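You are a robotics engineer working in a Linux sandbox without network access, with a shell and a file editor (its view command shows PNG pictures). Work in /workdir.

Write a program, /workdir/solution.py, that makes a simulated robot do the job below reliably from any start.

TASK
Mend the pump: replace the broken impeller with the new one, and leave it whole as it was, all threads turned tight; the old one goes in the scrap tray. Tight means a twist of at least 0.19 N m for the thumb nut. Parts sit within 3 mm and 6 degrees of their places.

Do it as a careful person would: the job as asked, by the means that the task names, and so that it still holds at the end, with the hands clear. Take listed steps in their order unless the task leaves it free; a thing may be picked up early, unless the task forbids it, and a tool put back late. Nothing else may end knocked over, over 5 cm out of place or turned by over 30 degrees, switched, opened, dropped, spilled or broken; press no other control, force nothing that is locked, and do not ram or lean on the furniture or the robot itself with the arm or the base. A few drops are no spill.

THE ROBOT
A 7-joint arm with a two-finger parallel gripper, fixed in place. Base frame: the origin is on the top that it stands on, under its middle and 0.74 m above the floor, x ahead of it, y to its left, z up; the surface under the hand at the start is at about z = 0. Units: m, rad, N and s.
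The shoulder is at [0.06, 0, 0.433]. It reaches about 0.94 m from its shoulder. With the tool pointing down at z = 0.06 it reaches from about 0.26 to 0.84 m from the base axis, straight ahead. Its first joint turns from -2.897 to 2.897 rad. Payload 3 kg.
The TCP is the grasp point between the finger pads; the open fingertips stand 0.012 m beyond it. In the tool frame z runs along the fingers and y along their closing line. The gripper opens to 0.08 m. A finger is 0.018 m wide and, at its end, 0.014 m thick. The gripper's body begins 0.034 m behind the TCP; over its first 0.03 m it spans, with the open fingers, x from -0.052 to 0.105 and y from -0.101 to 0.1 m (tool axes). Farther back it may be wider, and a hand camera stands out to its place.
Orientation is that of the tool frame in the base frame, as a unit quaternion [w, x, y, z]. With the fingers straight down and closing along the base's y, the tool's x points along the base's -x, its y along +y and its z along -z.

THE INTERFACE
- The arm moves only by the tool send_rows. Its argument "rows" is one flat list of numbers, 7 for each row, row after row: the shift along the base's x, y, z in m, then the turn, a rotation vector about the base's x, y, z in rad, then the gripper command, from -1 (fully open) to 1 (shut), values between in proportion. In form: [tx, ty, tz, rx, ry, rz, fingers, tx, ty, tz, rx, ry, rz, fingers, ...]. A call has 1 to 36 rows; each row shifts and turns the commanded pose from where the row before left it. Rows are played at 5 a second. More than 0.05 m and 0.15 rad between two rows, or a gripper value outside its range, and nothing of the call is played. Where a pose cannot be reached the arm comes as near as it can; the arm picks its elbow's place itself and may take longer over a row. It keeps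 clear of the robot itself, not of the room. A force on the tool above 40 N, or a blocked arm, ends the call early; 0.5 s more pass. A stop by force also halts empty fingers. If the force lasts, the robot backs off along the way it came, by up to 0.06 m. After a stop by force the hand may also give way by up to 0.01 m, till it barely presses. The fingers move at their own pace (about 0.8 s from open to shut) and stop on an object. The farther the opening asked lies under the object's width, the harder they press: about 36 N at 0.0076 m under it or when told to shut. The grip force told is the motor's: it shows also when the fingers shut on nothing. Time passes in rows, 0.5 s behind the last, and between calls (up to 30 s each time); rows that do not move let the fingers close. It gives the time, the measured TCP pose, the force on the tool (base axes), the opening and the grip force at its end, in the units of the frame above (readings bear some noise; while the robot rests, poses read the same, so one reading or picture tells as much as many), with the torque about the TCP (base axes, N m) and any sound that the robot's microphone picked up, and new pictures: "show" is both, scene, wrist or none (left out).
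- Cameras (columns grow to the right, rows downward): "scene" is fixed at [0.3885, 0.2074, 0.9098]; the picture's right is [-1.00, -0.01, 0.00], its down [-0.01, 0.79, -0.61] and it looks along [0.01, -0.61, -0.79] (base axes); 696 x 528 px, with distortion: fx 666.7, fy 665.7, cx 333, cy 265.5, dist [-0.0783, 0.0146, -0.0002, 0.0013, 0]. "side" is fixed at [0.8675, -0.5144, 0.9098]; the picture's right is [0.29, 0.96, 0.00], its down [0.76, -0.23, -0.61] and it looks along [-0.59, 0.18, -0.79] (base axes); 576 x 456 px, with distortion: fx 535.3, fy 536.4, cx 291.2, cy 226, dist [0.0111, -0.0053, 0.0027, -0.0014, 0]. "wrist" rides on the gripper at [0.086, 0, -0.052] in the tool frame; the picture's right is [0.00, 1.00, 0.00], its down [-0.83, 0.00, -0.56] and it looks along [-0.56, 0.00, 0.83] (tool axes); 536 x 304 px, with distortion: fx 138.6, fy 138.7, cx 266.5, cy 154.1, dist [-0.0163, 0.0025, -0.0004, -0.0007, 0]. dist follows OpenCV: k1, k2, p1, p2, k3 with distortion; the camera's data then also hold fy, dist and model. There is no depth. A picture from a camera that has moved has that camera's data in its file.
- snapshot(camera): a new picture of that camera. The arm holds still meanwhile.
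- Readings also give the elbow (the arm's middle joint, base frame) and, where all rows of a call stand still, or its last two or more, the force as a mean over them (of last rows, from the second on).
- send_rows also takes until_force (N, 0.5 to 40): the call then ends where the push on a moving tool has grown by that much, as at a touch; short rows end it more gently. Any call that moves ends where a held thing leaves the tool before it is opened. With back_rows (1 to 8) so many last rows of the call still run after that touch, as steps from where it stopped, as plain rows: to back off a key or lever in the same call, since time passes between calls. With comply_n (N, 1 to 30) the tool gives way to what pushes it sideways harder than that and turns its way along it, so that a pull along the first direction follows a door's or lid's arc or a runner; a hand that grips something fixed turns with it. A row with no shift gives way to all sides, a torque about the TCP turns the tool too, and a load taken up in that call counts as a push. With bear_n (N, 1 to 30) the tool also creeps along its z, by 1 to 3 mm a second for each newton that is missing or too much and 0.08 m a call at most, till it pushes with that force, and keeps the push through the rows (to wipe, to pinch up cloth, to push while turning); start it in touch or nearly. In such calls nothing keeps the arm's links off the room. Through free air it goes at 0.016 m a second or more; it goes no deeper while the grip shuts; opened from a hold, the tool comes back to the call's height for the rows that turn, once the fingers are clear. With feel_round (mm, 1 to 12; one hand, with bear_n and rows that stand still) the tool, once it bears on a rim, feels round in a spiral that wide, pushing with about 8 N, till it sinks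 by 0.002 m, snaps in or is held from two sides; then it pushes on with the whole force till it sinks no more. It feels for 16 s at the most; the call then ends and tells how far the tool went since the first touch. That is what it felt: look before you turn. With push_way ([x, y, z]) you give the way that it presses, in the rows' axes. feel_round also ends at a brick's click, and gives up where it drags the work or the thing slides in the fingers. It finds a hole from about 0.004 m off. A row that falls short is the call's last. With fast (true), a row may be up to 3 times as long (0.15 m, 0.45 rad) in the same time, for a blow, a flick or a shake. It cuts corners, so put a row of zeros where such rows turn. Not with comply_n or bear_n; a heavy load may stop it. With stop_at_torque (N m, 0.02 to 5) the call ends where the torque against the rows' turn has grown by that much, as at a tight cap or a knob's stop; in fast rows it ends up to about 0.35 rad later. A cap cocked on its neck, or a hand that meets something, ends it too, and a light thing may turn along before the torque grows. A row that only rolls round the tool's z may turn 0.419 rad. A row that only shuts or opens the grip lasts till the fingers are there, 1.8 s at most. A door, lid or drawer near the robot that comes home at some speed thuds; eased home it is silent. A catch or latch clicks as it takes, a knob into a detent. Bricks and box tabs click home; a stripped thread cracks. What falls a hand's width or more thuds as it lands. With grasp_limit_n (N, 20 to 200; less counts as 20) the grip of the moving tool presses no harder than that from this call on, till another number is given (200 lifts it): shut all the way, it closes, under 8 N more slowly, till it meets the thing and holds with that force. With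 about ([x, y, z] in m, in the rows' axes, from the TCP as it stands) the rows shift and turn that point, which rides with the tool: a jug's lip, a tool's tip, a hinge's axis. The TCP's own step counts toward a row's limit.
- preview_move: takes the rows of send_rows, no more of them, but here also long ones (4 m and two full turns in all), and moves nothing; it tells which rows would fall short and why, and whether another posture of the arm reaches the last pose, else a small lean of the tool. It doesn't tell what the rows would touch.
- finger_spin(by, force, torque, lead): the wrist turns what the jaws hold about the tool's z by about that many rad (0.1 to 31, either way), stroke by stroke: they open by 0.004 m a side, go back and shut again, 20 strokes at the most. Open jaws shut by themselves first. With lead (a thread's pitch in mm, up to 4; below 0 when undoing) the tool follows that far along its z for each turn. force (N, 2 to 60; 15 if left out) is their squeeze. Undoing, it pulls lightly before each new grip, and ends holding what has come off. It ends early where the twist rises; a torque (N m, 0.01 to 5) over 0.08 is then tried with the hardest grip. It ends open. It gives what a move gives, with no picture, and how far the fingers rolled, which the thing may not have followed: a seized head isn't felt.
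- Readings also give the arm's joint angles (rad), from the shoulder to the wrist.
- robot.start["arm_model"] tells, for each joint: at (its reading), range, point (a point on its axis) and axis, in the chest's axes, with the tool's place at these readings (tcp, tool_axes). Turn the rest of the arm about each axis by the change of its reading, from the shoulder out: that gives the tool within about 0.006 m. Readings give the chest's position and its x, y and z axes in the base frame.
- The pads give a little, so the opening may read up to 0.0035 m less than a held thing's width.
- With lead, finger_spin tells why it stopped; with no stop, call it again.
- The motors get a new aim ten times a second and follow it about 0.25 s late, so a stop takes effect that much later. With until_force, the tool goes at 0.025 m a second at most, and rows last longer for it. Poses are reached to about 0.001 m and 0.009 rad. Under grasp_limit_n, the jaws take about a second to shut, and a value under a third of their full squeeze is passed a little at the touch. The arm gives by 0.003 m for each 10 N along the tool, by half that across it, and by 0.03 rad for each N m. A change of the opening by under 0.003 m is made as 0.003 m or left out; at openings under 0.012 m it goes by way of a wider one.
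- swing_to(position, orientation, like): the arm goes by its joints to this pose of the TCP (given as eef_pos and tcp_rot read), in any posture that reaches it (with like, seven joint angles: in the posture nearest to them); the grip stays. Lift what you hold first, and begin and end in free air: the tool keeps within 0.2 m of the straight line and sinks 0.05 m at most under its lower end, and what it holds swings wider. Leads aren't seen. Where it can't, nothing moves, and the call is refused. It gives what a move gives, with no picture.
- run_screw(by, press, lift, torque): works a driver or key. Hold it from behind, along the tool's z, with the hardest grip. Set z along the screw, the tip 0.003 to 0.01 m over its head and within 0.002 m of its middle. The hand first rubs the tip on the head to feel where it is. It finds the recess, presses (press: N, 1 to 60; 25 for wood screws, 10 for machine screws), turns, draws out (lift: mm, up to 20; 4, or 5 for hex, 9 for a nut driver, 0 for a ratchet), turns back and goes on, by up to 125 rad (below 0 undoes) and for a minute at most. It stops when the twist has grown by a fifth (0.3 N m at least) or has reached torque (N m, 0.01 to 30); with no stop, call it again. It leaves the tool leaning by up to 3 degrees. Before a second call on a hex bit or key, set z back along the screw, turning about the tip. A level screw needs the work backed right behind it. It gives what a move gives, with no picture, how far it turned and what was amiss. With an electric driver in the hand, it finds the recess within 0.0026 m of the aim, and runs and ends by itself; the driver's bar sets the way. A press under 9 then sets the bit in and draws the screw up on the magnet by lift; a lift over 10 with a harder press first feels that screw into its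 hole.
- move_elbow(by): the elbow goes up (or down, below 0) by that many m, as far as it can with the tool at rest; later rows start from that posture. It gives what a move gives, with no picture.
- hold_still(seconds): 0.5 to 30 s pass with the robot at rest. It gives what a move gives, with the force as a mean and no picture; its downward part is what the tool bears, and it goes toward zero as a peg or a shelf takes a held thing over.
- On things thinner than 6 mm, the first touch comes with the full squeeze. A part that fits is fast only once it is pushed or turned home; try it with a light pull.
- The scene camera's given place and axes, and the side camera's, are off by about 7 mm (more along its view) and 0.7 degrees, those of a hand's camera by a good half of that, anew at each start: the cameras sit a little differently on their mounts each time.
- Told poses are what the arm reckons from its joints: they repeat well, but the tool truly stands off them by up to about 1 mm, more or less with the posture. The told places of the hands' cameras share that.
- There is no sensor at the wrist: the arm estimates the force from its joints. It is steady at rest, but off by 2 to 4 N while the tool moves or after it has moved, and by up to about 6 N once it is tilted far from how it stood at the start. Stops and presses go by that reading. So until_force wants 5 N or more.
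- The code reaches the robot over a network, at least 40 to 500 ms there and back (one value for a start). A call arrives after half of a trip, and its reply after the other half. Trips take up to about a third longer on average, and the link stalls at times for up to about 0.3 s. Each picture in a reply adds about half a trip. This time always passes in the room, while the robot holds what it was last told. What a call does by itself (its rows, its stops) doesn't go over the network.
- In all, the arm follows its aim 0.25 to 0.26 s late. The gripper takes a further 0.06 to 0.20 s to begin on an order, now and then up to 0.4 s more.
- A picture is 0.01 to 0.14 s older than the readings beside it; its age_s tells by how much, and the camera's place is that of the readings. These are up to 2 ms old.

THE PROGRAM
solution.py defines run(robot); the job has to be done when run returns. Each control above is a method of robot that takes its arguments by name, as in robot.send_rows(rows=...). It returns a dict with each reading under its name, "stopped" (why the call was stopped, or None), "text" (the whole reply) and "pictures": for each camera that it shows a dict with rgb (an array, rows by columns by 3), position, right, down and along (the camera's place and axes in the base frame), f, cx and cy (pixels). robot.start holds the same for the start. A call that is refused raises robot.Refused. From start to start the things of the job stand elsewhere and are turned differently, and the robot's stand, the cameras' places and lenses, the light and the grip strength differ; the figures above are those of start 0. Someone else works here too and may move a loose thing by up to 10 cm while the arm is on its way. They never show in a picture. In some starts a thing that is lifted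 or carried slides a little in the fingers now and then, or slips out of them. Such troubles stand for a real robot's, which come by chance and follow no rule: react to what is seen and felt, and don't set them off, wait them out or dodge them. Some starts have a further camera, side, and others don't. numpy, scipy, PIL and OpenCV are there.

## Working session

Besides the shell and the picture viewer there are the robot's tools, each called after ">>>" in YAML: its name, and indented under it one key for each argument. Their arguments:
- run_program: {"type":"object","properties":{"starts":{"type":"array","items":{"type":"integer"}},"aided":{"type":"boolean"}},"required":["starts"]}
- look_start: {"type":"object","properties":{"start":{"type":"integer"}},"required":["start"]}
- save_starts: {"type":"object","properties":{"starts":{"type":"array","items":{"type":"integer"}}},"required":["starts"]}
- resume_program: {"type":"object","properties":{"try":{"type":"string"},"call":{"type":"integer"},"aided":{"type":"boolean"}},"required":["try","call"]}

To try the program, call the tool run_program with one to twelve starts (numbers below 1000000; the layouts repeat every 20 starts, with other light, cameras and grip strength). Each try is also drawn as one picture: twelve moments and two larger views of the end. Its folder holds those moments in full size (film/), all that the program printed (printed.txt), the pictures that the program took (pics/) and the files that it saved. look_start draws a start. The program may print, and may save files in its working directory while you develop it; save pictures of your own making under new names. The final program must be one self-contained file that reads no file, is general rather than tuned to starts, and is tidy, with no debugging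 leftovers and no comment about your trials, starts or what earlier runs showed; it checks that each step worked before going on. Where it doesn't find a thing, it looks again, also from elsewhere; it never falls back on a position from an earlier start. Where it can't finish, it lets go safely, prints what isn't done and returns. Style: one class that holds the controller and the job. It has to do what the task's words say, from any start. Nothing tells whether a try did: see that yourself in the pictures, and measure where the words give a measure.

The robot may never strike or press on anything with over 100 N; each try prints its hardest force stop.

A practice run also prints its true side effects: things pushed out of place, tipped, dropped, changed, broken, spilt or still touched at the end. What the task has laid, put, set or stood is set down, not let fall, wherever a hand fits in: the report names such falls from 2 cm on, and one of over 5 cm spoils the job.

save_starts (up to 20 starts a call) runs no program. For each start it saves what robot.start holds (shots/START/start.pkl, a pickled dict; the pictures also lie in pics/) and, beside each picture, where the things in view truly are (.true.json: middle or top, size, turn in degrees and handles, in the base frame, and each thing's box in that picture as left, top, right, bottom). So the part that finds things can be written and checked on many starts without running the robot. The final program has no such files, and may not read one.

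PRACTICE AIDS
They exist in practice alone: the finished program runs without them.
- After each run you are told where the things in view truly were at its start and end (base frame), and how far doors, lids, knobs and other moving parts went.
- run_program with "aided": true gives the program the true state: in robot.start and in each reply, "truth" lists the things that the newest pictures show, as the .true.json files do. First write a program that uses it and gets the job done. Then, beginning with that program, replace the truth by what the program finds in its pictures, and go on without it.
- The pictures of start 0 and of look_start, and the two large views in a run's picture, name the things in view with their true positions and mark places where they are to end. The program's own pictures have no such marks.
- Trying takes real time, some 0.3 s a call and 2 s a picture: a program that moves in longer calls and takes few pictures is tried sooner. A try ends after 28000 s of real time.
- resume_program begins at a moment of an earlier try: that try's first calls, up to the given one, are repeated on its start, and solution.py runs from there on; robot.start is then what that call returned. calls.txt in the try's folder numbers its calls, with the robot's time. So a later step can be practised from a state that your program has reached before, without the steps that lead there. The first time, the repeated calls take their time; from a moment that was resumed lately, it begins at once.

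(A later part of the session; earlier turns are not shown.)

```bash
cd /workdir && ls && cat build.sh && wc -l top.py ctl.py && cat ctl.py
```

```text
ba.py
ba1.0.pkl
ba2.2.pkl
base.py
build.sh
col.py
conf.py
ctl.py
ctl_v1.py
ctl_v10.py
ctl_v2.py
ctl_v3.py
ctl_v4.py
ctl_v5.py
ctl_v6.py
ctl_v7.py
ctl_v8.py
ctl_v9.py
d1.py
data.py
data2.py
dev.py
drops.py
final_v1.py
job.py
lg.sh
mont.py
moves.py
off.py
pics
res.py
runs
s1.py
s2.py
s3.py
s4.py
s5.py
s6.py
s7.py
scene_mount.pkl
see.py
shots
slips.py
solution.py
start0
t1.py
t10.py
t11.py
t12.py
t13.py
t14.py
t15.py
t16.py
t17.py
t18.py
t19.py
t2.py
t20.py
t21.py
t22.py
t23.py
t24.py
t25.py
t26.py
t27.py
t28.py
t29.py
t3.py
t30.py
t31.py
t32.py
t33.py
t4.py
t5.py
t6.py
t7.py
t8.py
t9.py
t_common.py
top.py
top_v1.py
top_v2.py
top_v3.py
top_v4.py
top_v5.py
v
vis.py
cat top.py ctl.py > job.py
if [ "$1" = final ]; then cp job.py solution.py; else cat job.py dev.py > solution.py; fi
python -c "import ast;ast.parse(open('solution.py').read())"; wc -l solution.py
  400 top.py
  864 ctl.py
 1264 total
# The arm, its stand, and the boxes in the tool frame that the gripper's body and the hand camera fill.
SHOULDER = np.array([0.06, 0.0, 0.433])
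UPPER_ARM, FOREARM, GIRTH = 0.327, 0.393, 0.06
ROBOT = [block(-0.21, 0.14, -0.13, 0.22, 0, 0.1), disc(0.085, 0.1, 0.5, ANY, SHOULDER[0])]
BODY = [(-0.023, 0.023, -0.102, 0.102, -0.06, -0.034), (-0.032, 0.032, -0.102, 0.102, -0.11, -0.06),
        (-0.052, -0.023, -0.019, 0.019, -0.09, -0.043), (0.066, 0.105, -0.018, 0.018, -0.09, -0.047),
        (0.032, 0.066, -0.018, 0.018, -0.105, -0.07), (-0.07, 0.07, -0.07, 0.07, -0.2, -0.11)]
HIGH = 0.34  # the hand passes over everything at this height
ROLL_RANGE = np.radians([80, 370])  # the hand's yaw, counted from the arm's bearing
PITCHES = np.radians(np.arange(-45, 71, 5))
STROKE = np.ptp(ROLL_RANGE) - 0.15
SHUT = 0.0
LEAD = 0.001  # a nut's travel in one turn
TIGHT = 0.3  # N m, with a margin over the 0.19 that is asked for
SEEN = 0.2  # the score from which a thing counts as seen at a given place
PATIENCE = 12  # mishaps in one step before it is given up
# Points of view round the pump: swing of the arm, reach and roll of the hand.
LOOKOUTS = [(0, 0.45, 4.0), (0.55, 0.42, 2.3), (-0.55, 0.42, 5.5), (0, 0.62, 3.1), (0, 0.33, 6.2),
            (1.1, 0.42, 3.1), (-1.1, 0.42, 3.1)]


def up(height):
    return np.array([0, 0, height, 0, 0])


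def bearing(place):
    return np.arctan2(place[1] - SHOULDER[1], place[0] - SHOULDER[0])


def radius(place):
    return np.hypot(place[..., 0] - SHOULDER[0], place[..., 1] - SHOULDER[1])


def outward(place):
    return placed(yaw=bearing(place))[:3, 0]


def flat_arm(out, rise):
    """(slack, forearm's slope) of the arm when it lies in one plane with the hand.

    The TCP is so far from the shoulder across the fingers and back along them. Below a slack of 0 a joint nears its stop.
    """
    out, rise = out - 0.088, rise + 0.207
    span = np.hypot(out, rise)
    slope = np.arctan2(rise, out) - np.arccos(np.clip((span ** 2 + FOREARM ** 2 - UPPER_ARM ** 2) / (2 * span * FOREARM), -1, 1))
    return np.minimum(np.minimum(span - 0.228, 0.7 - span), 0.3 * (slope + 1.78)), slope


def lean(place):
    """The least lean, to or from the base, that the hand needs where it works very near to the base or very far from it."""
    angles = np.r_[0:0.7:0.005, 0:-0.4:-0.005]
    line = complex(radius(place), place[2] - SHOULDER[2]) * np.exp(1j * angles)
    angle = angles[np.argmax(np.minimum(flat_arm(line.real, line.imag)[0], 0))]
    return placed(yaw=bearing(place), pitch=angle) @ placed(yaw=-bearing(place))


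def arm_at(pose):
    """Whether the arm holds the tool like this with ease, and points along both flanks of its forearm."""
    along, line = pose[:3, 2], pose[:3, 3] - SHOULDER
    flank = np.cross(along, line) / np.linalg.norm(np.cross(along, line))
    out = np.cross(flank, along)
    slack, slope = flat_arm(line @ out, -line @ along)
    wrist, way = pose[:3, 3] - 0.207 * along - 0.088 * out, np.sin(slope) * along - np.cos(slope) * out
    points = [wrist + length * way + side * flank for length in (0, 0.1, 0.2) for side in (-0.07, 0.07)]
    return slack > -0.002 and abs(flank[2]) < 0.5 and out @ outward(pose[:3, 3]) > 0, points


def tool_pose(stance):
    return placed(*stance[:3]) @ lean(stance) @ placed(yaw=stance[3], roll=PI) @ placed(pitch=stance[4])


def stance_of(pose):
    yaw = np.arctan2(pose[0, 1], -pose[1, 1])
    return np.array([*pose[:3, 3], yaw, np.arctan2(pose[:2, 2] @ (np.cos(yaw), np.sin(yaw)), -pose[2, 2])])


def within_roll(stance):
    """A list of this stance, with its yaw in the wrist's range; empty where it has no such yaw."""
    low, high = bearing(stance) + ROLL_RANGE
    yaw = low + (stance[3] - low) % (2 * PI)
    return [np.array([*stance[:3], yaw, stance[4]])] if yaw <= high else []


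def back(stance, length):
    """The stance so far back along the fingers."""
    return stance - np.r_[tool_pose(stance)[:3, 2], 0, 0] * length


def between(start, end, step):
    """Stances from start, which is left out, to end, at most step and 0.12 rad apart."""
    count = max(np.linalg.norm((end - start)[:3]) / step, np.linalg.norm((end - start)[3:]) / 0.12, 1)
    return list(np.linspace(start, end, int(np.ceil(count)) + 1)[1:])


def step_between(start, end):
    """The shift and the turn that lead from one pose to another."""
    return np.r_[(end - start)[:3, 3], Rotation.from_matrix(end[:3, :3] @ start[:3, :3].T).as_rotvec()]


def hand_points(gap):
    """Points that fill the hand and its cameras, in the tool frame."""
    boxes = list(BODY)
    for side in (-1, 1):
        boxes += [(-0.009, 0.009, side * gap / 2, side * (gap / 2 + 0.014), -0.008, 0.012),
                  (-0.012, 0.012, side * gap / 2, side * (gap / 2 + 0.026), -0.034, -0.018)]
    grids = [np.meshgrid(*(np.linspace(a, b, int(abs(b - a) / 0.016) + 2) for a, b in np.reshape(box, (3, 2)))) for box in boxes]
    return np.vstack([np.reshape(grid, (3, -1)).T for grid in grids])


def reachable(stance):
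    return all(arm_at(tool_pose(each))[0] for each in (stance, back(stance, 0.05), back(stance, 0.05) + up(0.05)))


def distance(points, solids):
    """How far each point is from the nearest solid, at least; below 0 inside one."""
    return np.min([(points @ normals.T - offsets).max(-1) for normals, offsets in (faces(solid[0]) for solid in solids)], 0)


def landing(part, in_hand):
    """(tilt, pitch) of the most upright way in which a part, held like this, can be set on the bench."""
    outer, hand = apply(in_hand, corners(part.solids)), hand_points(0)
    options = [(PI, 0.0)]
    for pitch in (*PITCHES, np.clip(np.arctan2(in_hand[0, 2], -in_hand[2, 2]), PITCHES[0], PITCHES[-1])):
        down = np.array([-np.sin(pitch), 0, np.cos(pitch)])
        if (outer @ down).max() - (hand @ down).max() > 0.003:
            options.append((np.arccos(np.clip(-in_hand[:3, 2] @ down, -1, 1)), pitch))
    return min(options, key=lambda option: option[0] + 0.2 * abs(option[1]))


def holds(part):
    """The points at which a part may be pinched: along its axis, and on whatever stands out from it."""
    return np.array([*((0, 0, z) for z in np.arange(0.002, corners(part.solids)[:, 2].max(), 0.005)), *part.lugs])


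def pinches(part):
    """(stance, width, square) for the ways to close the pads on a part; square ones leave it lying as it does."""
    surface, bulk, body = skin(part.solids), skin(part.bulk), [block(*box) for box in BODY]
    yaws = np.arctan2(part.pose[1, 2], part.pose[0, 2]) + np.arange(12) * PI / 6
    for yaw, pitch, hold, depth in product(yaws, PITCHES, holds(part), (0, 0.006)):
        for stance in within_roll(back(np.array([*apply(part.pose, hold), yaw, pitch]), depth)):
            in_hand = np.linalg.inv(tool_pose(stance)) @ part.pose
            (x, y, z), outer = apply(in_hand, surface).T, apply(in_hand, bulk)
            on_pads = y[(abs(x) < 0.005) & (abs(z - 0.002) < 0.0065)]
            swept = outer[(abs(outer[:, 0]) < 0.012) & (outer[:, 2] < 0.0135), 1]
            if len(on_pads) and np.ptp(on_pads) > 0.012 and distance(outer[outer[:, 2] < -0.03], body).min(initial=1) > 0.003:
                width = 2 * abs(swept).max()
                skew = hold[:2].any() or 0.2 < abs(in_hand[1, 2]) < 0.98
                if width < 0.066:
                    yield stance, width - 0.001, width < np.ptp(on_pads) + 0.004 and not skew


def turns_up(nut):
    return (nut.pose[2, 3] - nut.seat[2, 3]) / LEAD


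def thing(name, solids, material, period, bulk=(), lugs=(), **traits):
    """period: the turn after which it looks the same (0: any); bulk: the solids that the hand keeps clear of."""
    return SimpleNamespace(name=name, solids=solids, material=material, period=period, bulk=list(bulk) or solids, lugs=lugs,
                           pose=None, lost_at=None, fitted=False, fallen=False, **traits)


class PumpMender:
    """The controller and the job. A RuntimeError is a mishap, after which the step is tried anew."""

    def __init__(self, robot):
        self.robot = robot
        self.reading = robot.start
        self.opening, self.fell_short = 0.08, False
        self.mounts = {camera: np.eye(4) for camera in robot.start["pictures"]}
        self.held, self.in_hand, self.width = None, None, None
        self.chance = np.random.default_rng(0)
        pins = [disc(0.003, 0.06, 0.082, ANY, x) for x in (-STUD, 0, STUD)]
        # enough: the score from which a thing that is looked for all over the bench counts as found.
        self.pump = thing("pump", PUMP, WOOD, 2 * PI, MOTOR + pins, enough=0.22)
        self.tray = thing("scrap tray", TRAY, RED, PI, TRAY_WALLS, enough=0.3)
        side = np.array([(-0.21, -0.076, 0), (-0.21, 0.12, 0), (-0.21, 0.08, 0.264), (-0.21, 0.074, 0.264)])
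        self.leaflet = thing("leaflet", LEAFLET, WHITE, 2 * PI, [prism(side, side + (0.42, 0, 0), ANY)], enough=0.15)
        # grip: the TCP's height over the part's foot; seat: its place on the pump; rest and mouth: the heights of its
        # foot where it comes to rest when it is slid on, and where it is clear of what it slides onto.
        self.nuts = [thing("thumb nut", NUT, BRASS, 0, grip=0.048, width=0.025,
                           seat=placed(x, 0, 0.066), rest=0.072, mouth=0.078) for x in (STUD, -STUD)]
        outlet_and_ears = [(0, -0.043, 0.018), (0, -0.049, 0.018), (STUD, 0, 0.003), (-STUD, 0, 0.003)]
        self.housing = thing("housing", HOUSING, WHITE, 2 * PI, lugs=outlet_and_ears, grip=0.0325, width=0.058,
                             seat=placed(z=0.06), rest=0.06, mouth=0.09)
        on_shaft = dict(bulk=[disc(0.0204, 0, 0.014, ANY), disc(0.0076, 0.014, 0.025, ANY)],
                        grip=0.0285, width=0.014, seat=placed(z=0.064), rest=0.064, mouth=0.082)
        self.old = thing("broken impeller", OLD_IMPELLER, WOOD, PI, **on_shaft)
        self.new = thing("new impeller", NEW_IMPELLER, WHITE, PI / 2, enough=0.33, **on_shaft)
        self.things = [self.pump, self.tray, self.leaflet, *self.nuts, self.housing, self.old, self.new]

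    # Moving

    @property
    def tool(self):
        pose = placed(*self.reading["eef_pos"])
        pose[:3, :3] = Rotation.from_quat(np.roll(self.reading["tcp_rot"], -1)).as_matrix()
        return pose

    @property
    def stance(self):
        """The measured stance; the wrist's joints tell which full turn its yaw is in."""
        place, (twist, bend, roll) = self.tool[:3, 3], self.reading["joint angles"][4:]
        stance = stance_of(lean(place).T @ self.tool)
        rough = bearing(place) + PI - roll - 0.5 * twist * np.cos(bend)
        return np.array([*place, rough + wrapped(stance[3] - rough), stance[4]])

    @property
    def twist(self):
        """How far the upper arm or the forearm has strayed from its middle, as they do when the hand rolls or leans."""
        return np.abs(self.reading["joint angles"])[[2, 4]].max()

    def rows(self, steps):
        return [float(value) for step in steps for value in (*step, 1 - self.opening / 0.04)]

    def send(self, steps, **options):
        """Plays steps of shift and turn with the present opening. Tells whether it touched; any other stop is a mishap."""
        self.reading = self.robot.send_rows(rows=self.rows(steps), **options)
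        stopped = self.reading["stopped"]
        if self.held and (self.reading["finger_gap"] < self.width - 0.007 or "left the tool" in str(stopped)):
            part, self.held = self.held, None
            part.pose, part.fallen = self.tool @ self.in_hand, True
            self.opening = min(self.width + 0.016, 0.08)
            self.lose(part, "slipped out of the fingers")
        if stopped and (not options or "blocked" in stopped):
            raise RuntimeError(f"the arm was {stopped}")
        return bool(stopped)

    def grip(self, opening):
        self.opening = min(opening, 0.08)
        self.send([np.zeros(6)])

    def roll(self, angle):
        count = int(abs(angle) / 0.41) + 1
        self.send([(0, 0, 0, 0, 0, angle / count)] * count)

    def move(self, *stances, step=0.035, **options):
        """Goes straight from stance to stance, and tells whether it touched."""
        ends = [self.stance, *stances]
        poses = [tool_pose(stance) for start, end in zip(ends, ends[1:]) for stance in between(start, end, step)]
        while poses:
            steps, last = [], self.tool
            while poses and len(steps) < 30:
                whole, last = step_between(last, poses[0]), poses.pop(0)
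                parts = int(np.linalg.norm(whole[3:]) / 0.145) + 1
                steps += [whole / parts] * parts
            if self.send(steps, **options):
                return True
            if "out of reach" in self.reading["text"] and np.any(abs(step_between(self.tool, last)) > np.repeat((0.01, 0.1), 3)):
                self.fell_short = True
                raise RuntimeError("the arm does not reach that far")
        return False

    def rise(self, height):
        if self.stance[2] < height - 0.005:
            self.move(self.stance + up(height - self.stance[2]), step=0.02)

    def lower(self, stance):
        """Feels its way down to a stance, and tells how far above it the hand has come to bear on something."""
        for _ in range(4):
            before = self.stance[2]
            if self.move(stance, step=0.003, until_force=6):
                if before - self.stance[2] < 0.003:
                    break
            elif self.stance[2] > stance[2] + 0.003:
                self.reading = self.robot.move_elbow(by=0.3)
            else:
                break
        return self.stance[2] - stance[2]

    def swing_up(self):
        """Swings the arm into its usual posture, with the hand upright and high above where it is."""
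        way = bearing(self.stance)
        yaw = np.clip(self.stance[3], *way + ROLL_RANGE)
        pose = tool_pose(np.array([*self.stance[:2], HIGH, yaw, 0]))
        turn = np.roll(Rotation.from_matrix(pose[:3, :3]).as_quat(), 1)
        with suppress(self.robot.Refused):
            self.reading = self.robot.swing_to(position=pose[:3, 3].tolist(), orientation=turn.tolist(),
< truncated lines 373-637 >
...    bare |= cv2.blur(sample(view["likeness"][TOP], project(view, grid)), (2, 2)) > 0.3
            free = (bare & (distance(grid, self.around()) > 0.005)).astype(np.uint8)
            room = cell * cv2.distanceTransform(free, cv2.DIST_L2, 5) - extent(part.solids) / 2
            while (usable := open_to_try & (room > 0.025)).any():
                place = grid[usable][np.argmax((np.minimum(room, 0.055) - 0.3 * (away + np.maximum(radius(grid), 0.58)))[usable])]
                yield place
                open_to_try &= np.linalg.norm(grid - place, axis=2) > 0.04

    # Handling

    def grips(self, part):
        """The usual stances for gripping an upright part: the housing along its ears, the others any way round."""
        square = np.linalg.inv(placed(z=part.grip, yaw=PI / 2, roll=PI))
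        stances = self.stances(part.pose, square, PI if part is self.housing else 0)
        seat = self.pump.pose @ part.seat
        return [s for s in stances if self.stances(seat, np.linalg.inv(tool_pose(s)) @ part.pose, part.period)]

    def close_on(self, part, width, exact=True):
        """Shuts the fingers on a part, and checks by their gap that it is between them."""
        with suppress(RuntimeError):  # a part that shifts in the closing fingers may stop the arm
            self.grip(SHUT)
        if not (width - 0.005 if exact else 0.009) < self.reading["finger_gap"] < width + 0.004:
            self.grip(width + 0.016)
            self.lose(part, "is not between the fingers")
        self.held, self.width = part, self.reading["finger_gap"]
        self.in_hand = np.linalg.inv(self.tool) @ part.pose
        self.in_hand[1, 3] -= min(apply(self.in_hand, holds(part)), key=np.linalg.norm)[1]

    def lift(self, length):
        """Draws the held part gently up and away from where it was."""
        part = self.held
        if self.move(back(self.stance, length / 2) + up(length / 2), step=0.005, until_force=15):
            self.let_go()
            self.lose(part, "is stuck")
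        part.pose, part.fitted = None, False

    def let_go(self):
        part, self.held = self.held, None
        part.pose = self.tool @ self.in_hand
        self.grip(self.width + 0.016)
        self.move(back(self.stance, 0.045), step=0.015)

    def set_down(self, stance):
        self.travel(stance + up(0.02))
        self.move(stance + up(0.012))
        self.lower(stance - up(0.008))
        self.held.fallen = False
        self.let_go()

    def put_down(self):
        """Sets the held part on a free place, as upright as the grip and the arm allow."""
        part = self.held
        self.feel_in_hand()
        tilt, best = landing(part, self.in_hand)
        for pitch in (best, 0.0):
            lowest = apply(placed(roll=PI) @ placed(pitch=pitch) @ self.in_hand, corners(part.solids))[:, 2].min()
            for place in self.free_places(part):
                stances = [np.array([*place[:2], -lowest, yaw, pitch]) for yaw in bearing(place) + np.linspace(*ROLL_RANGE, 20)]
                for stance in self.ranked(list(filter(reachable, stances))):
                    if abs(pitch) < 0.3 or self.clearance([stance, back(stance, 0.045)]) > 0.008:
                        self.set_down(stance)
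                        if tilt > 0.15 or not self.recheck(part):
                            part.lost_at, part.pose = part.pose[:3, 3], None
                        return
        raise RuntimeError(f"there is no free place for the {part.name}")

    def best_pinch(self, part):
        """(stance, width, square) of the pinch with room for the hand that lets a part be set down most upright."""
        options, best = [], (np.inf, None)
        for stance, width, square in pinches(part):
            tilt, pitch = landing(part, np.linalg.inv(tool_pose(stance)) @ part.pose) if square else (PI, 0)
            off_middle = np.linalg.norm(stance[:3] - apply(part.pose, corners(part.solids).mean(0)))
            cost = tilt + 0.2 * (abs(stance[4]) + abs(pitch)) + 5 * off_middle + 0.08 * self.chance.random()
            options.append((cost, stance, width, square))
        for cost, stance, width, square in sorted(options, key=by_score):
            if cost > best[0]:
                break
            self.opening = min(width + 0.014, 0.08)
            room = self.clearance([back(stance, length) for length in (0, 0.02, 0.05)], part)
            cost += 0.025 * max(0.008 / room - 1, 0) ** 2 if room > 0.001 else np.inf
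            if cost < best[0] and reachable(stance):
                best = cost, (stance, width, square)
        return best[1] or self.lose(part, "leaves no room for the fingers")

    def set_right(self, part):
        """Takes a part that lies tipped, raised or hemmed in, and sets it down on a free place."""
        stance, width, square = self.best_pinch(part)
        self.opening = min(width + 0.014, 0.08)
        self.travel(back(stance, 0.05))
        if self.lower(stance) > 0.003:
            self.move(back(stance, 0.05), step=0.015)
            self.lose(part, "cannot be reached")
        self.close_on(part, width, square)
        self.lift(0.03)
        self.rise(0.1)
        self.put_down()

    def make_ready(self, part):
        """Sees to it that a part is on its seat, or upright on the bench with room for the usual grip."""
        for _ in range(5):
            if part.pose is None:
                self.hunt(part)
            self.opening = min(part.width + 0.024, 0.08)
            stands = np.allclose(part.pose[2], (0, 0, 1, 0)) and 0.25 < radius(part.pose[:3, 3]) < 0.76
            if part.fitted or stands and self.ranked(self.grips(part), part):
                return
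            self.set_right(part)
        raise RuntimeError(f"the {part.name} does not stay upright")

    def pick_up(self, part):
        """Takes a part from the bench, with a last look before the fingers close, since it may be moved meanwhile."""
        self.travel(self.roomiest(self.grips(part), part) + up(0.045))
        if not self.recheck(part):
            self.lose(part, "is not where it was")
        stance = self.roomiest(self.grips(part), part)
        self.travel(stance + up(0.045))
        self.move(stance + up(0.03))
        if self.lower(stance) > 0.003:
            self.lose(part, "cannot be reached")
        self.confirm(part)
        self.close_on(part, part.width)
        self.lift(0.02)

    def reach_fitted(self, part):
        """Brings the open fingers round a part that is on the pump."""
        self.opening = part.width + 0.015
        stance = self.roomiest(self.grips(part), part, self.pump, self.housing)
        self.travel(stance + up(0.045))
        self.move(stance + up(0.03))
        if self.lower(stance) > 0.003:
            raise RuntimeError(f"something is in the way of the {part.name}")

    def grip_nut(self, nut, angle, turns):
        """Grips a nut that stands so many turns above its seat, with the wrist free to roll by this angle."""
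        place = (self.pump.pose @ nut.seat)[:3, 3] + (0, 0, LEAD * turns)
        low, high = bearing(place) + ROLL_RANGE
        if not low <= self.stance[3] + angle <= high:
            self.roll((low if angle > 0 else high) - self.stance[3])
        nut.pose = placed(*place)
        self.move(np.array([*place, self.stance[3], 0]) + up(nut.grip))
        unloaded = self.reading["wrist_torque"][2]
        self.close_on(nut, nut.width)
        return unloaded

    def ease(self, nut):
        """Opens the fingers round a nut, and tells how much tightening twist that took off the wrist."""
        loaded, self.held = self.reading["wrist_torque"][2], None
        self.grip(nut.width + 0.01)
        return loaded - self.reading["wrist_torque"][2]

    def unscrew(self, nut):
        """Turns a nut off in long strokes, trying after each of the last ones whether it lifts."""
        for turns in np.arange(turns_up(nut), 14, STROKE / (2 * PI)):
            self.grip_nut(nut, STROKE, min(turns + 0.5, 6.5))
            self.roll(STROKE)
            before = self.stance
            if turns > 5:
                if not self.move(before + up(0.006), step=0.002, until_force=8):
                    return
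                self.move(before)
            self.ease(nut)
        raise RuntimeError("the thumb nut does not come off")

    def screw_down(self, nut):
        """Runs a nut down in long strokes, then on in short steps until it has twice borne well over the twist asked for."""
        turns, tight = turns_up(nut), 0
        while turns > 0.7:
            turns -= STROKE / (2 * PI)
            self.grip_nut(nut, -STROKE, turns)
            self.roll(-STROKE)
            self.ease(nut)
        for _ in range(14):
            steps = [-0.09] * 7 if tight else [-1.6] + [-0.09] * 6
            unloaded = self.grip_nut(nut, sum(steps), 0)
            for step in steps:
                self.roll(step)
                if self.reading["wrist_torque"][2] - unloaded > TIGHT + 0.1:
                    break
            tight = tight + 1 if self.ease(nut) > TIGHT else 0
            if tight == 2:
                return
        raise RuntimeError("the thumb nut does not get tight")

    def take(self, part):
        """Gets a part into the hand, from the pump or from the bench."""
        self.make_ready(part)
        if not part.fitted:
            return self.pick_up(part)
        self.reach_fitted(part)
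        if part.solids is NUT:
            self.unscrew(part)
        else:
            self.close_on(part, part.width)
        self.lift(part.mouth + 0.012 - (self.tool @ self.in_hand)[2, 3])

    def slide_on(self, part):
        """Lowers the held part onto its stud or shaft, feeling round for it if it does not go on at once."""
        seat = self.pump.pose @ placed(z=part.rest - part.seat[2, 3]) @ part.seat
        above = up(part.mouth + 0.01 - part.rest)
        self.travel(self.roomiest(self.stances(seat, self.in_hand, part.period), self.pump, self.housing) + above)
        for _ in range(3):
            self.feel_in_hand()
            stances = [stance for stance in self.stances(seat, self.in_hand, part.period) if abs(stance[3] - self.stance[3]) < 0.8]
            if not stances:
                break
            stance = min(stances, key=lambda stance: abs(stance[3] - self.stance[3]))
            self.move(stance + above)
            if self.lower(stance - up(0.004)) > 0.007:
                self.send([np.zeros(6)] * 3, bear_n=8, feel_round=4)
                self.lower(self.stance + up(stance[2] - 0.004 - self.stance[2]))
            if self.stance[2] < stance[2] + 0.003:
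                part.pose, part.fitted, part.fallen = seat, True, False
                return
            self.rise(stance[2] + above[2])
        raise RuntimeError(f"the {part.name} does not go on")

    # The job

    def take_off(self, part):
        """Takes a part off the pump and stands it on the bench."""
        self.make_ready(part)
        while part.fitted:
            self.take(part)
            self.put_down()
            self.make_ready(part)

    def scrap(self, part):
        """Sets a part down in the tray, until it is seen to lie well inside."""
        def in_tray():
            pose = placed(*0.008 * outward(self.tray.pose[:3, 3]) + (0, 0, 0.004)) @ self.tray.pose
            return self.roomiest(self.stances(pose, self.in_hand, 0), self.tray)

        if part.pose is None:
            self.hunt(part)
        if self.tray.pose is None:
            self.search(self.tray)
        while part.fallen or np.any(abs(apply(np.linalg.inv(self.tray.pose), part.pose[:3, 3])) > (0.05, 0.035, 0.02)):
            self.take(part)
            self.approach(self.tray, lambda: in_tray() + up(0.04))
            self.feel_in_hand()
            self.set_down(in_tray())
            self.confirm(part)
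            if not self.recheck(self.tray):
                self.rise(0.2)
                self.search(self.tray)

    def refit(self, part):
        """Puts a part on its place on the pump, and checks that it sits there."""
        self.make_ready(part)
        if not part.fitted:
            self.take(part)
            self.slide_on(part)
            self.let_go()
            self.confirm(part)

    def install(self, part):
        """Fits an impeller, and turns it on its shaft until its vanes stand as those of the old one did."""
        self.refit(part)
        for _ in range(2):
            off = wrapped(heading(part.pose) - heading(self.pump.pose), part.period)
            if abs(off) > 0.06:
                self.reach_fitted(part)
                self.close_on(part, part.width)
                self.roll(-off)
                self.let_go()
                self.confirm(part)

    def tighten(self, nut):
        """Puts a nut on its stud and turns it down tight."""
        self.refit(nut)
        seen_down = turns_up(nut) < 2
        self.reach_fitted(nut)
        self.screw_down(nut)
        self.move(self.stance + up(0.045), step=0.015)
        if not seen_down:
            self.confirm(nut)

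    def leave(self):
        self.back_off()
        self.rise(0.3)

    def back_off(self):
        """After a mishap: gets the hand empty and up, and the arm out of a posture in which it has fallen short."""
        if self.held and self.held.fitted:
            self.let_go()
        if self.fell_short:
            with suppress(RuntimeError):
                self.rise(HIGH)
            self.swing_up()
            self.fell_short = False
        if self.held:
            self.rise(min(self.stance[2] + 0.02, 0.16))
            self.put_down()
        self.grip(self.opening)
        self.rise(0.16)

    def persist(self, step, *subject):
        """Does a step, backing off and trying anew after each mishap. Tells whether it is done."""
        patience = PATIENCE
        while patience > 0:
            try:
                if patience < PATIENCE:
                    self.back_off()
                step(*subject)
                return True
            except (RuntimeError, LookupError, ValueError, self.robot.Refused) as mishap:
                print(f"Mishap: {mishap}.")
                patience -= PATIENCE / 2 if isinstance(mishap, LookupError) else 1
        return False

    def mend(self):
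        steps = [(self.survey, self.pump), (self.search, self.tray), (self.search, self.new),
                 *((self.take_off, part) for part in (*self.nuts, self.housing)), (self.scrap, self.old),
                 (self.install, self.new), (self.refit, self.housing), *((self.tighten, nut) for nut in self.nuts)]
        while steps and self.persist(*steps[0]):
            steps.pop(0)
        self.persist(self.leave)
        undone = ", ".join(f"{step.__name__.replace('_', ' ')} the {subject.name}" for step, subject in steps)
        print(f"Not done: {undone}." if undone else "The pump is mended.")


def run(robot):
    PumpMender(robot).mend()
```

```bash
cd /workdir && sed -n 250,530p ctl.py
```

```text
                raise RuntimeError("the arm does not reach that far")
        return False

    def rise(self, height):
        if self.stance[2] < height - 0.005:
            self.move(self.stance + up(height - self.stance[2]), step=0.02)

    def lower(self, stance):
        """Feels its way down to a stance, and tells how far above it the hand has come to bear on something."""
        for _ in range(4):
            before = self.stance[2]
            if self.move(stance, step=0.003, until_force=6):
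                if before - self.stance[2] < 0.003:
                    break
            elif self.stance[2] > stance[2] + 0.003:
                self.reading = self.robot.move_elbow(by=0.3)
            else:
                break
        return self.stance[2] - stance[2]

    def swing_up(self):
        """Swings the arm into its usual posture, with the hand upright and high above where it is."""
        way = bearing(self.stance)
        yaw = np.clip(self.stance[3], *way + ROLL_RANGE)
        pose = tool_pose(np.array([*self.stance[:2], HIGH, yaw, 0]))
        turn = np.roll(Rotation.from_matrix(pose[:3, :3]).as_quat(), 1)
        with suppress(self.robot.Refused):
            self.reading = self.robot.swing_to(position=pose[:3, 3].tolist(), orientation=turn.tolist(),
                                               like=np.array([way, 0, 0, 2.4, 0, 0.8, way + PI - yaw]).tolist())

    def untwist(self):
        if self.twist > 0.9 and self.stance[2] > HIGH - 0.02:
            self.swing_up()
        elif self.twist > 0.9:
            self.reading = self.robot.move_elbow(by=0.3)

    def around(self, *but):
        """The solids of all things whose place is known, except these and what is in the hand."""
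        known = [each for each in self.things if each.pose is not None and not any(each is one for one in (*but, self.held))]
        return ROBOT + [solid for each in known for solid in moved(each.pose, each.bulk)]

    def clearance(self, stances, *but):
        """The least room round the forearm, the hand and what it holds in these stances; room over the bench counts threefold."""
        hand, poses = hand_points(self.width if self.held else self.opening), [tool_pose(stance) for stance in stances]
        points, forearm = np.vstack([apply(pose, hand) for pose in poses]), np.vstack([arm_at(pose)[1] for pose in poses])
        over_bench, others = 3 * min(points[:, 2].min(), forearm[:, 2].min() - GIRTH), self.around(*but)
        if self.held:
            points = np.vstack([points, *(apply(pose @ self.in_hand, corners(self.held.solids)) for pose in poses)])
        return min(distance(points, others).min(), distance(forearm, others).min() - GIRTH, over_bench)

    def way_up(self, stance):
        """The stances that lead from this one up to where there is room for it, and to an upright hand."""
        for height in np.arange(0, 0.2, 0.015):
            leaning, upright = stance + up(height), stance * (1, 1, 1, 1, 0) + up(height)
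            if self.clearance([leaning, *between(leaning, upright, 0.015)]) > 0.012:
                break
        return [leaning, upright]

    def travel(self, goal):
        """Goes to a stance with the hand upright: up no higher than it takes to pass clear of everything, across, and down."""
        step = 0.02 if self.held else 0.035
        if abs(self.stance[4]) > 0.15:
            self.move(*self.way_up(self.stance), step=step)
        self.untwist()
        end, *way_in = [*self.way_up(goal)[::-1], goal] if abs(goal[4]) > 0.15 else [goal]
        start = self.stance
        lowest = max(start[2], end[2], HIGH * (self.twist > 1.4))
        for height in np.arange(lowest, max(lowest, HIGH) + 0.02, 0.015):
            first, last = (stance + up(height - stance[2]) for stance in (start, end))
            if self.clearance([first, *between(first, last, 0.015)]) > 0.012:
                break
        bends = [bend for bend, below in ((first, start), (last, end)) if bend[2] > below[2]]
        while bends and height > HIGH - 0.01:
            self.move(bends.pop(0), step=step)
            self.untwist()
        self.move(*bends, end, step=step)
        self.untwist()
        self.move(*way_in, step=step)

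    @staticmethod
    def stances(pose, in_hand, period):
        """All stances within the wrist's range that put a part, held like this, at this pose or one that looks the same."""
        turns = np.arange(0, 2 * PI - 1e-6, period or PI / 12)
        return [stance for turn in turns for stance in within_roll(stance_of(pose @ placed(yaw=turn) @ np.linalg.inv(in_hand)))]

    def ranked(self, stances, *but):
        """Those of these stances that leave room for the hand, the roomiest that need the least turning first."""
        rooms = [self.clearance([stance, stance + up(0.03)], *but) for stance in stances]
        turns = [abs(stance[3] - self.stance[3]) + 2 * abs(stance[3] - bearing(stance) - ROLL_RANGE.mean()) for stance in stances]
        return [stances[i] for i in np.argsort(0.0003 * np.array(turns) - np.minimum(rooms, 0.025)) if rooms[i] > 0.002]

    def roomiest(self, stances, *but):
        for stance in self.ranked(stances, *but):
            return stance
        raise RuntimeError("there is no room for the hand")

    # Seeing

    def look(self, camera="wrist"):
        picture = self.robot.snapshot(camera=camera)["pictures"][camera]
        hand = moved(self.tool, gripper(self.reading["finger_gap"]))
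        return make_view(picture, hand, self.mounts[camera])

    @staticmethod
    def lose(wanted, why):
        """Notes that a thing will have to be looked for."""
        wanted.lost_at, wanted.pose, wanted.fitted = wanted.pose[:3, 3], None, False
        raise RuntimeError(f"the {wanted.name} {why}")

    def spot(self, wanted, view, place=None):
        """(score, pose) for the likeliest places of a thing that stands on the bench, anywhere in this view or near a place."""
        others = self.around(wanted) if self.pump.pose is not None and wanted is not self.pump else ROBOT
        places, enough = (blobs(view, wanted.solids, wanted.material, others), wanted.enough) if place is None else ([place], SEEN)
        found = settle([view], wanted.solids, wanted.period, places, others)
        return [(score, right_way_round([view], wanted.solids, pose)) for score, pose in found if score >= enough]

    def recheck(self, wanted):
        """Measures a thing on the bench anew with the hand camera; tells whether it is still about where it was."""
        found = self.spot(wanted, self.look(), wanted.pose[:2, 3])
        if found:
            wanted.pose = found[0][1]
        return bool(found)

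    def confirm(self, part):
        """Checks with the hand camera that a part stands upright where it is thought to be, and notes how it is turned."""
        others = self.around(part)
        view = against(self.look(), others)
        turns = np.arange(0, part.period, PI / 8) if 0 < part.period <= PI else [0]
        score, pose = max((refine([view], part.solids, part.period, part.pose @ placed(yaw=turn), others) for turn in turns),
                          key=by_score)
        askew = part is self.housing and abs(wrapped(heading(right_way_round([view], HOUSING, pose)) - heading(part.pose))) > 0.15
        if score < 0.75 * SEEN or np.linalg.norm((pose - part.pose)[:3, 3]) > 0.005 or pose[2, 2] < 0.98 or askew:
            self.lose(part, "is not where it should be")
        part.pose = placed(*part.pose[:3, 3], heading(pose))

    def lookouts(self):
        """Moves the hand from one high point of view to the next, beginning where it is."""
        yield
        middle = self.stance if self.pump.pose is None else self.pump.pose[:3, 3]
        for swing, reach, roll in LOOKOUTS:
            angle = np.clip(bearing(middle) + swing, -2.4, 2.4)
            self.travel(np.array([*SHOULDER[:2] + reach * np.array([np.cos(angle), np.sin(angle)]), HIGH, angle + roll, 0]))
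            yield

    def search(self, wanted, wrong=()):
        """Finds a standing thing with any camera, from elsewhere too if need be, leaving out places that have proved wrong."""
        wanted.pose = None
        for _ in self.lookouts():
            found = [entry for camera in self.mounts for entry in self.spot(wanted, self.look(camera))
                     if all(np.linalg.norm(entry[1][:2, 3] - place) > 0.02 for place in wrong)]
            if found:
                wanted.pose = max(found, key=by_score)[1]
                return
        raise LookupError(f"the {wanted.name} is nowhere to be seen")

    def approach(self, wanted, stance_for):
        """Brings the hand to stance_for() at a standing thing, which the hand camera must then confirm."""
        wrong = []
        for _ in range(6):
            if wanted.pose is None:
                self.search(wanted, wrong[1:])
            self.travel(stance_for())
            if self.recheck(wanted):
                return
            wrong.append(wanted.pose[:2, 3])
            wanted.pose = None
        raise RuntimeError(f"the {wanted.name} is not where it seemed to be")

    def circle(self, place, height, others):
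        """Three close views of a place from all round."""
        views, first = [], self.chance.uniform(1.5, 2.1)
        place = place - outward(place) * max(radius(place) - 0.75, 0)
        for roll in first + np.arange(3) * 2 * PI / 3:
            stance = np.array([*place[:2], place[2] + height, bearing(place) + roll, 0])
            while stance[2] < HIGH and self.clearance([stance]) < 0.012:
                stance[2] += 0.01
            self.travel(stance)
            views.append(against(self.look(), others))
        return views

    def examine(self, part, place, views):
        """Looks closely for a part near a place, however it lies, and tells whether it is there. Adds to the views."""
        others, self.opening = self.around(part), 0.08
        for _ in range(2):
            views += self.circle(place, min(0.04 + extent(part.solids) / 2, 0.09), others)
            spots = clumps(views[-3:], part.solids, part.material, place, 0.06)
            if not spots or spots[0][0] < 0.08:
                break
            shift, place = np.linalg.norm(spots[0][1] - place), spots[0][1]
            if shift > 0.03:
                continue
            score, pose = tumbled(views[-3:], part.solids, part.material, part.period, place, others)
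            twins = [each.pose for each in self.things if each.solids is part.solids and each.pose is not None]
            if score > SEEN and all(np.linalg.norm((pose - twin)[:3, 3]) > 0.01 for twin in twins):
                self.note(part, right_way_round(views[-3:], part.solids, pose))
                return True
        self.rise(0.2)
        return False

    def note(self, part, pose):
        """Takes a measured pose as the part's, and sees whether that is on its seat or upright on the bench."""
        seat = self.pump.pose @ part.seat
        off = np.linalg.inv(seat) @ pose
        part.fitted = bool(np.hypot(*off[:2, 3]) < 0.004 and -0.004 < off[2, 3] < part.rest - part.seat[2, 3] + 0.004
                           and off[2, 2] > 0.985 and (part is not self.housing or abs(heading(off)) < 0.15))
        if part.fitted:
            pose = placed(*seat[:2, 3], np.clip(pose[2, 3], seat[2, 3], part.rest), heading(seat if part is self.housing else pose))
        elif pose[2, 2] > 0.985 and pose[2, 3] < 0.002:
            pose = placed(*pose[:2, 3], 0, heading(pose))
        part.pose = pose

    def hunt(self, part):
        """Finds a part that has fallen or been moved: near where it was lost, or wherever the cameras agree on its colour."""
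        self.rise(0.2)
        others, views, tried = self.around(part), [], []
        sky = np.array([*part.lost_at[:2], 1])
        below = sky - (0, 0, min(cast(sky, sky[None] * (1, 1, 0), others)[0][0], 1) - 0.02)
        for _ in self.lookouts():
            views += [against(self.look(camera), others) for camera in self.mounts]
            spots = [(score * (1 + np.exp(-np.linalg.norm((place - part.lost_at)[:2]) / 0.08)), place)
                     for score, place in clumps(views[-12:], part.solids, part.material, part.lost_at, 0.4)]
            for _, place in sorted([*spots, (0.2, below)], key=by_score, reverse=True):
                if all(np.linalg.norm((place - other)[:2]) > 0.02 for other in tried) and radius(place) < 0.85:
                    if self.examine(part, place, views):
                        return
                    tried.append(place)
                    break
        raise LookupError(f"the {part.name} is nowhere to be seen")

    def over_pump(self, height, roll):
        return np.array([*self.pump.pose[:2, 3], height, bearing(self.pump.pose[:3, 3]) + roll, 0])

    def survey(self, pump):
        """Finds the pump, measures it and the cameras' mounts from all round, and finds the leaflet that stands behind it."""
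        self.rise(HIGH)
        self.approach(pump, lambda: self.over_pump(HIGH, PI))
        fixed = {camera: self.look(camera) for camera in self.mounts if camera != "wrist"}
        views = [self.look()]
        for height, roll in ((0.15, PI), (0.15, PI / 2), (0.15, 1.5 * PI), (0.15, 2 * PI), (0.24, 1.5 * PI)):
            self.move(self.over_pump(height, roll))
            views.append(self.look())
        rough = pump.pose

        def pose_of(p):
            return rough @ placed(p[0], p[1], 0, p[2])

        def mount_of(p):
            return placed(*p[3:])

        spread = (0.01, 0.01, 0.05, 0.005, 0.005, 0.005, 0.007, 0.007, 0.007)
        p, share = fit(views, PUMP, pose_of, spread, (12, 10, 8, 6, 4, 3, 2, 2, 1.5, 1.5), mount_of=mount_of)
        if share < 0.45:
            self.lose(pump, "could not be measured")
        pump.pose = pose_of(p)
        self.mounts["wrist"] = self.mounts["wrist"] @ mount_of(p)
        views = [{**view, "camera": view["camera"] @ mount_of(p)} for view in views[::5]]
        for part in (*self.nuts, self.housing, self.old):
            part.pose, part.fitted = pump.pose @ part.seat, True
        for camera, view in fixed.items():
            for _, seen in self.spot(pump, view, pump.pose[:2, 3]):
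                shift = placed(*(pump.pose - seen)[:3, 3] @ view["camera"][:3, :3])
                self.mounts[camera], view["camera"] = self.mounts[camera] @ shift, view["camera"] @ shift
        ring = pump.pose[:2, 3] + 0.32 * np.array([(np.cos(a), np.sin(a)) for a in np.arange(12) * PI / 6])
        score, pose = settle([*views, *fixed.values()], LEAFLET, 2 * PI, ring, keep=3)[0]
        self.leaflet.pose = pose if score >= self.leaflet.enough else None

    def feel_in_hand(self):
        """Measures how the held part sits in the fingers now."""
        view, tool, part, fits = self.look(), self.tool, self.held, []
        slides, spread = np.diag((0.005, 0, 0.005, 0.17, 0.2))[[0, 2, 3, 4]], (0.003, 0.0005, 0.001, 0.03, 0.15)

        def held_as(p):
            return placed(*p[:3], 0, p[3]) @ self.in_hand @ placed(yaw=p[4] * bool(part.period))

        for slide in (np.zeros(5), *slides, *-slides):
            p, share = fit([view], part.solids, lambda p: tool @ held_as(slide + p), spread, (6, 4, 3, 2, 1.5, 1.5))
            fits.append((share - 0.04 * slide.any(), slide + p))
        share, p = max(fits, key=by_score)
        if share > 0.35:
            self.in_hand = held_as(p * (1, 0, 1, abs(p[3]) > 0.025, 1))
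```

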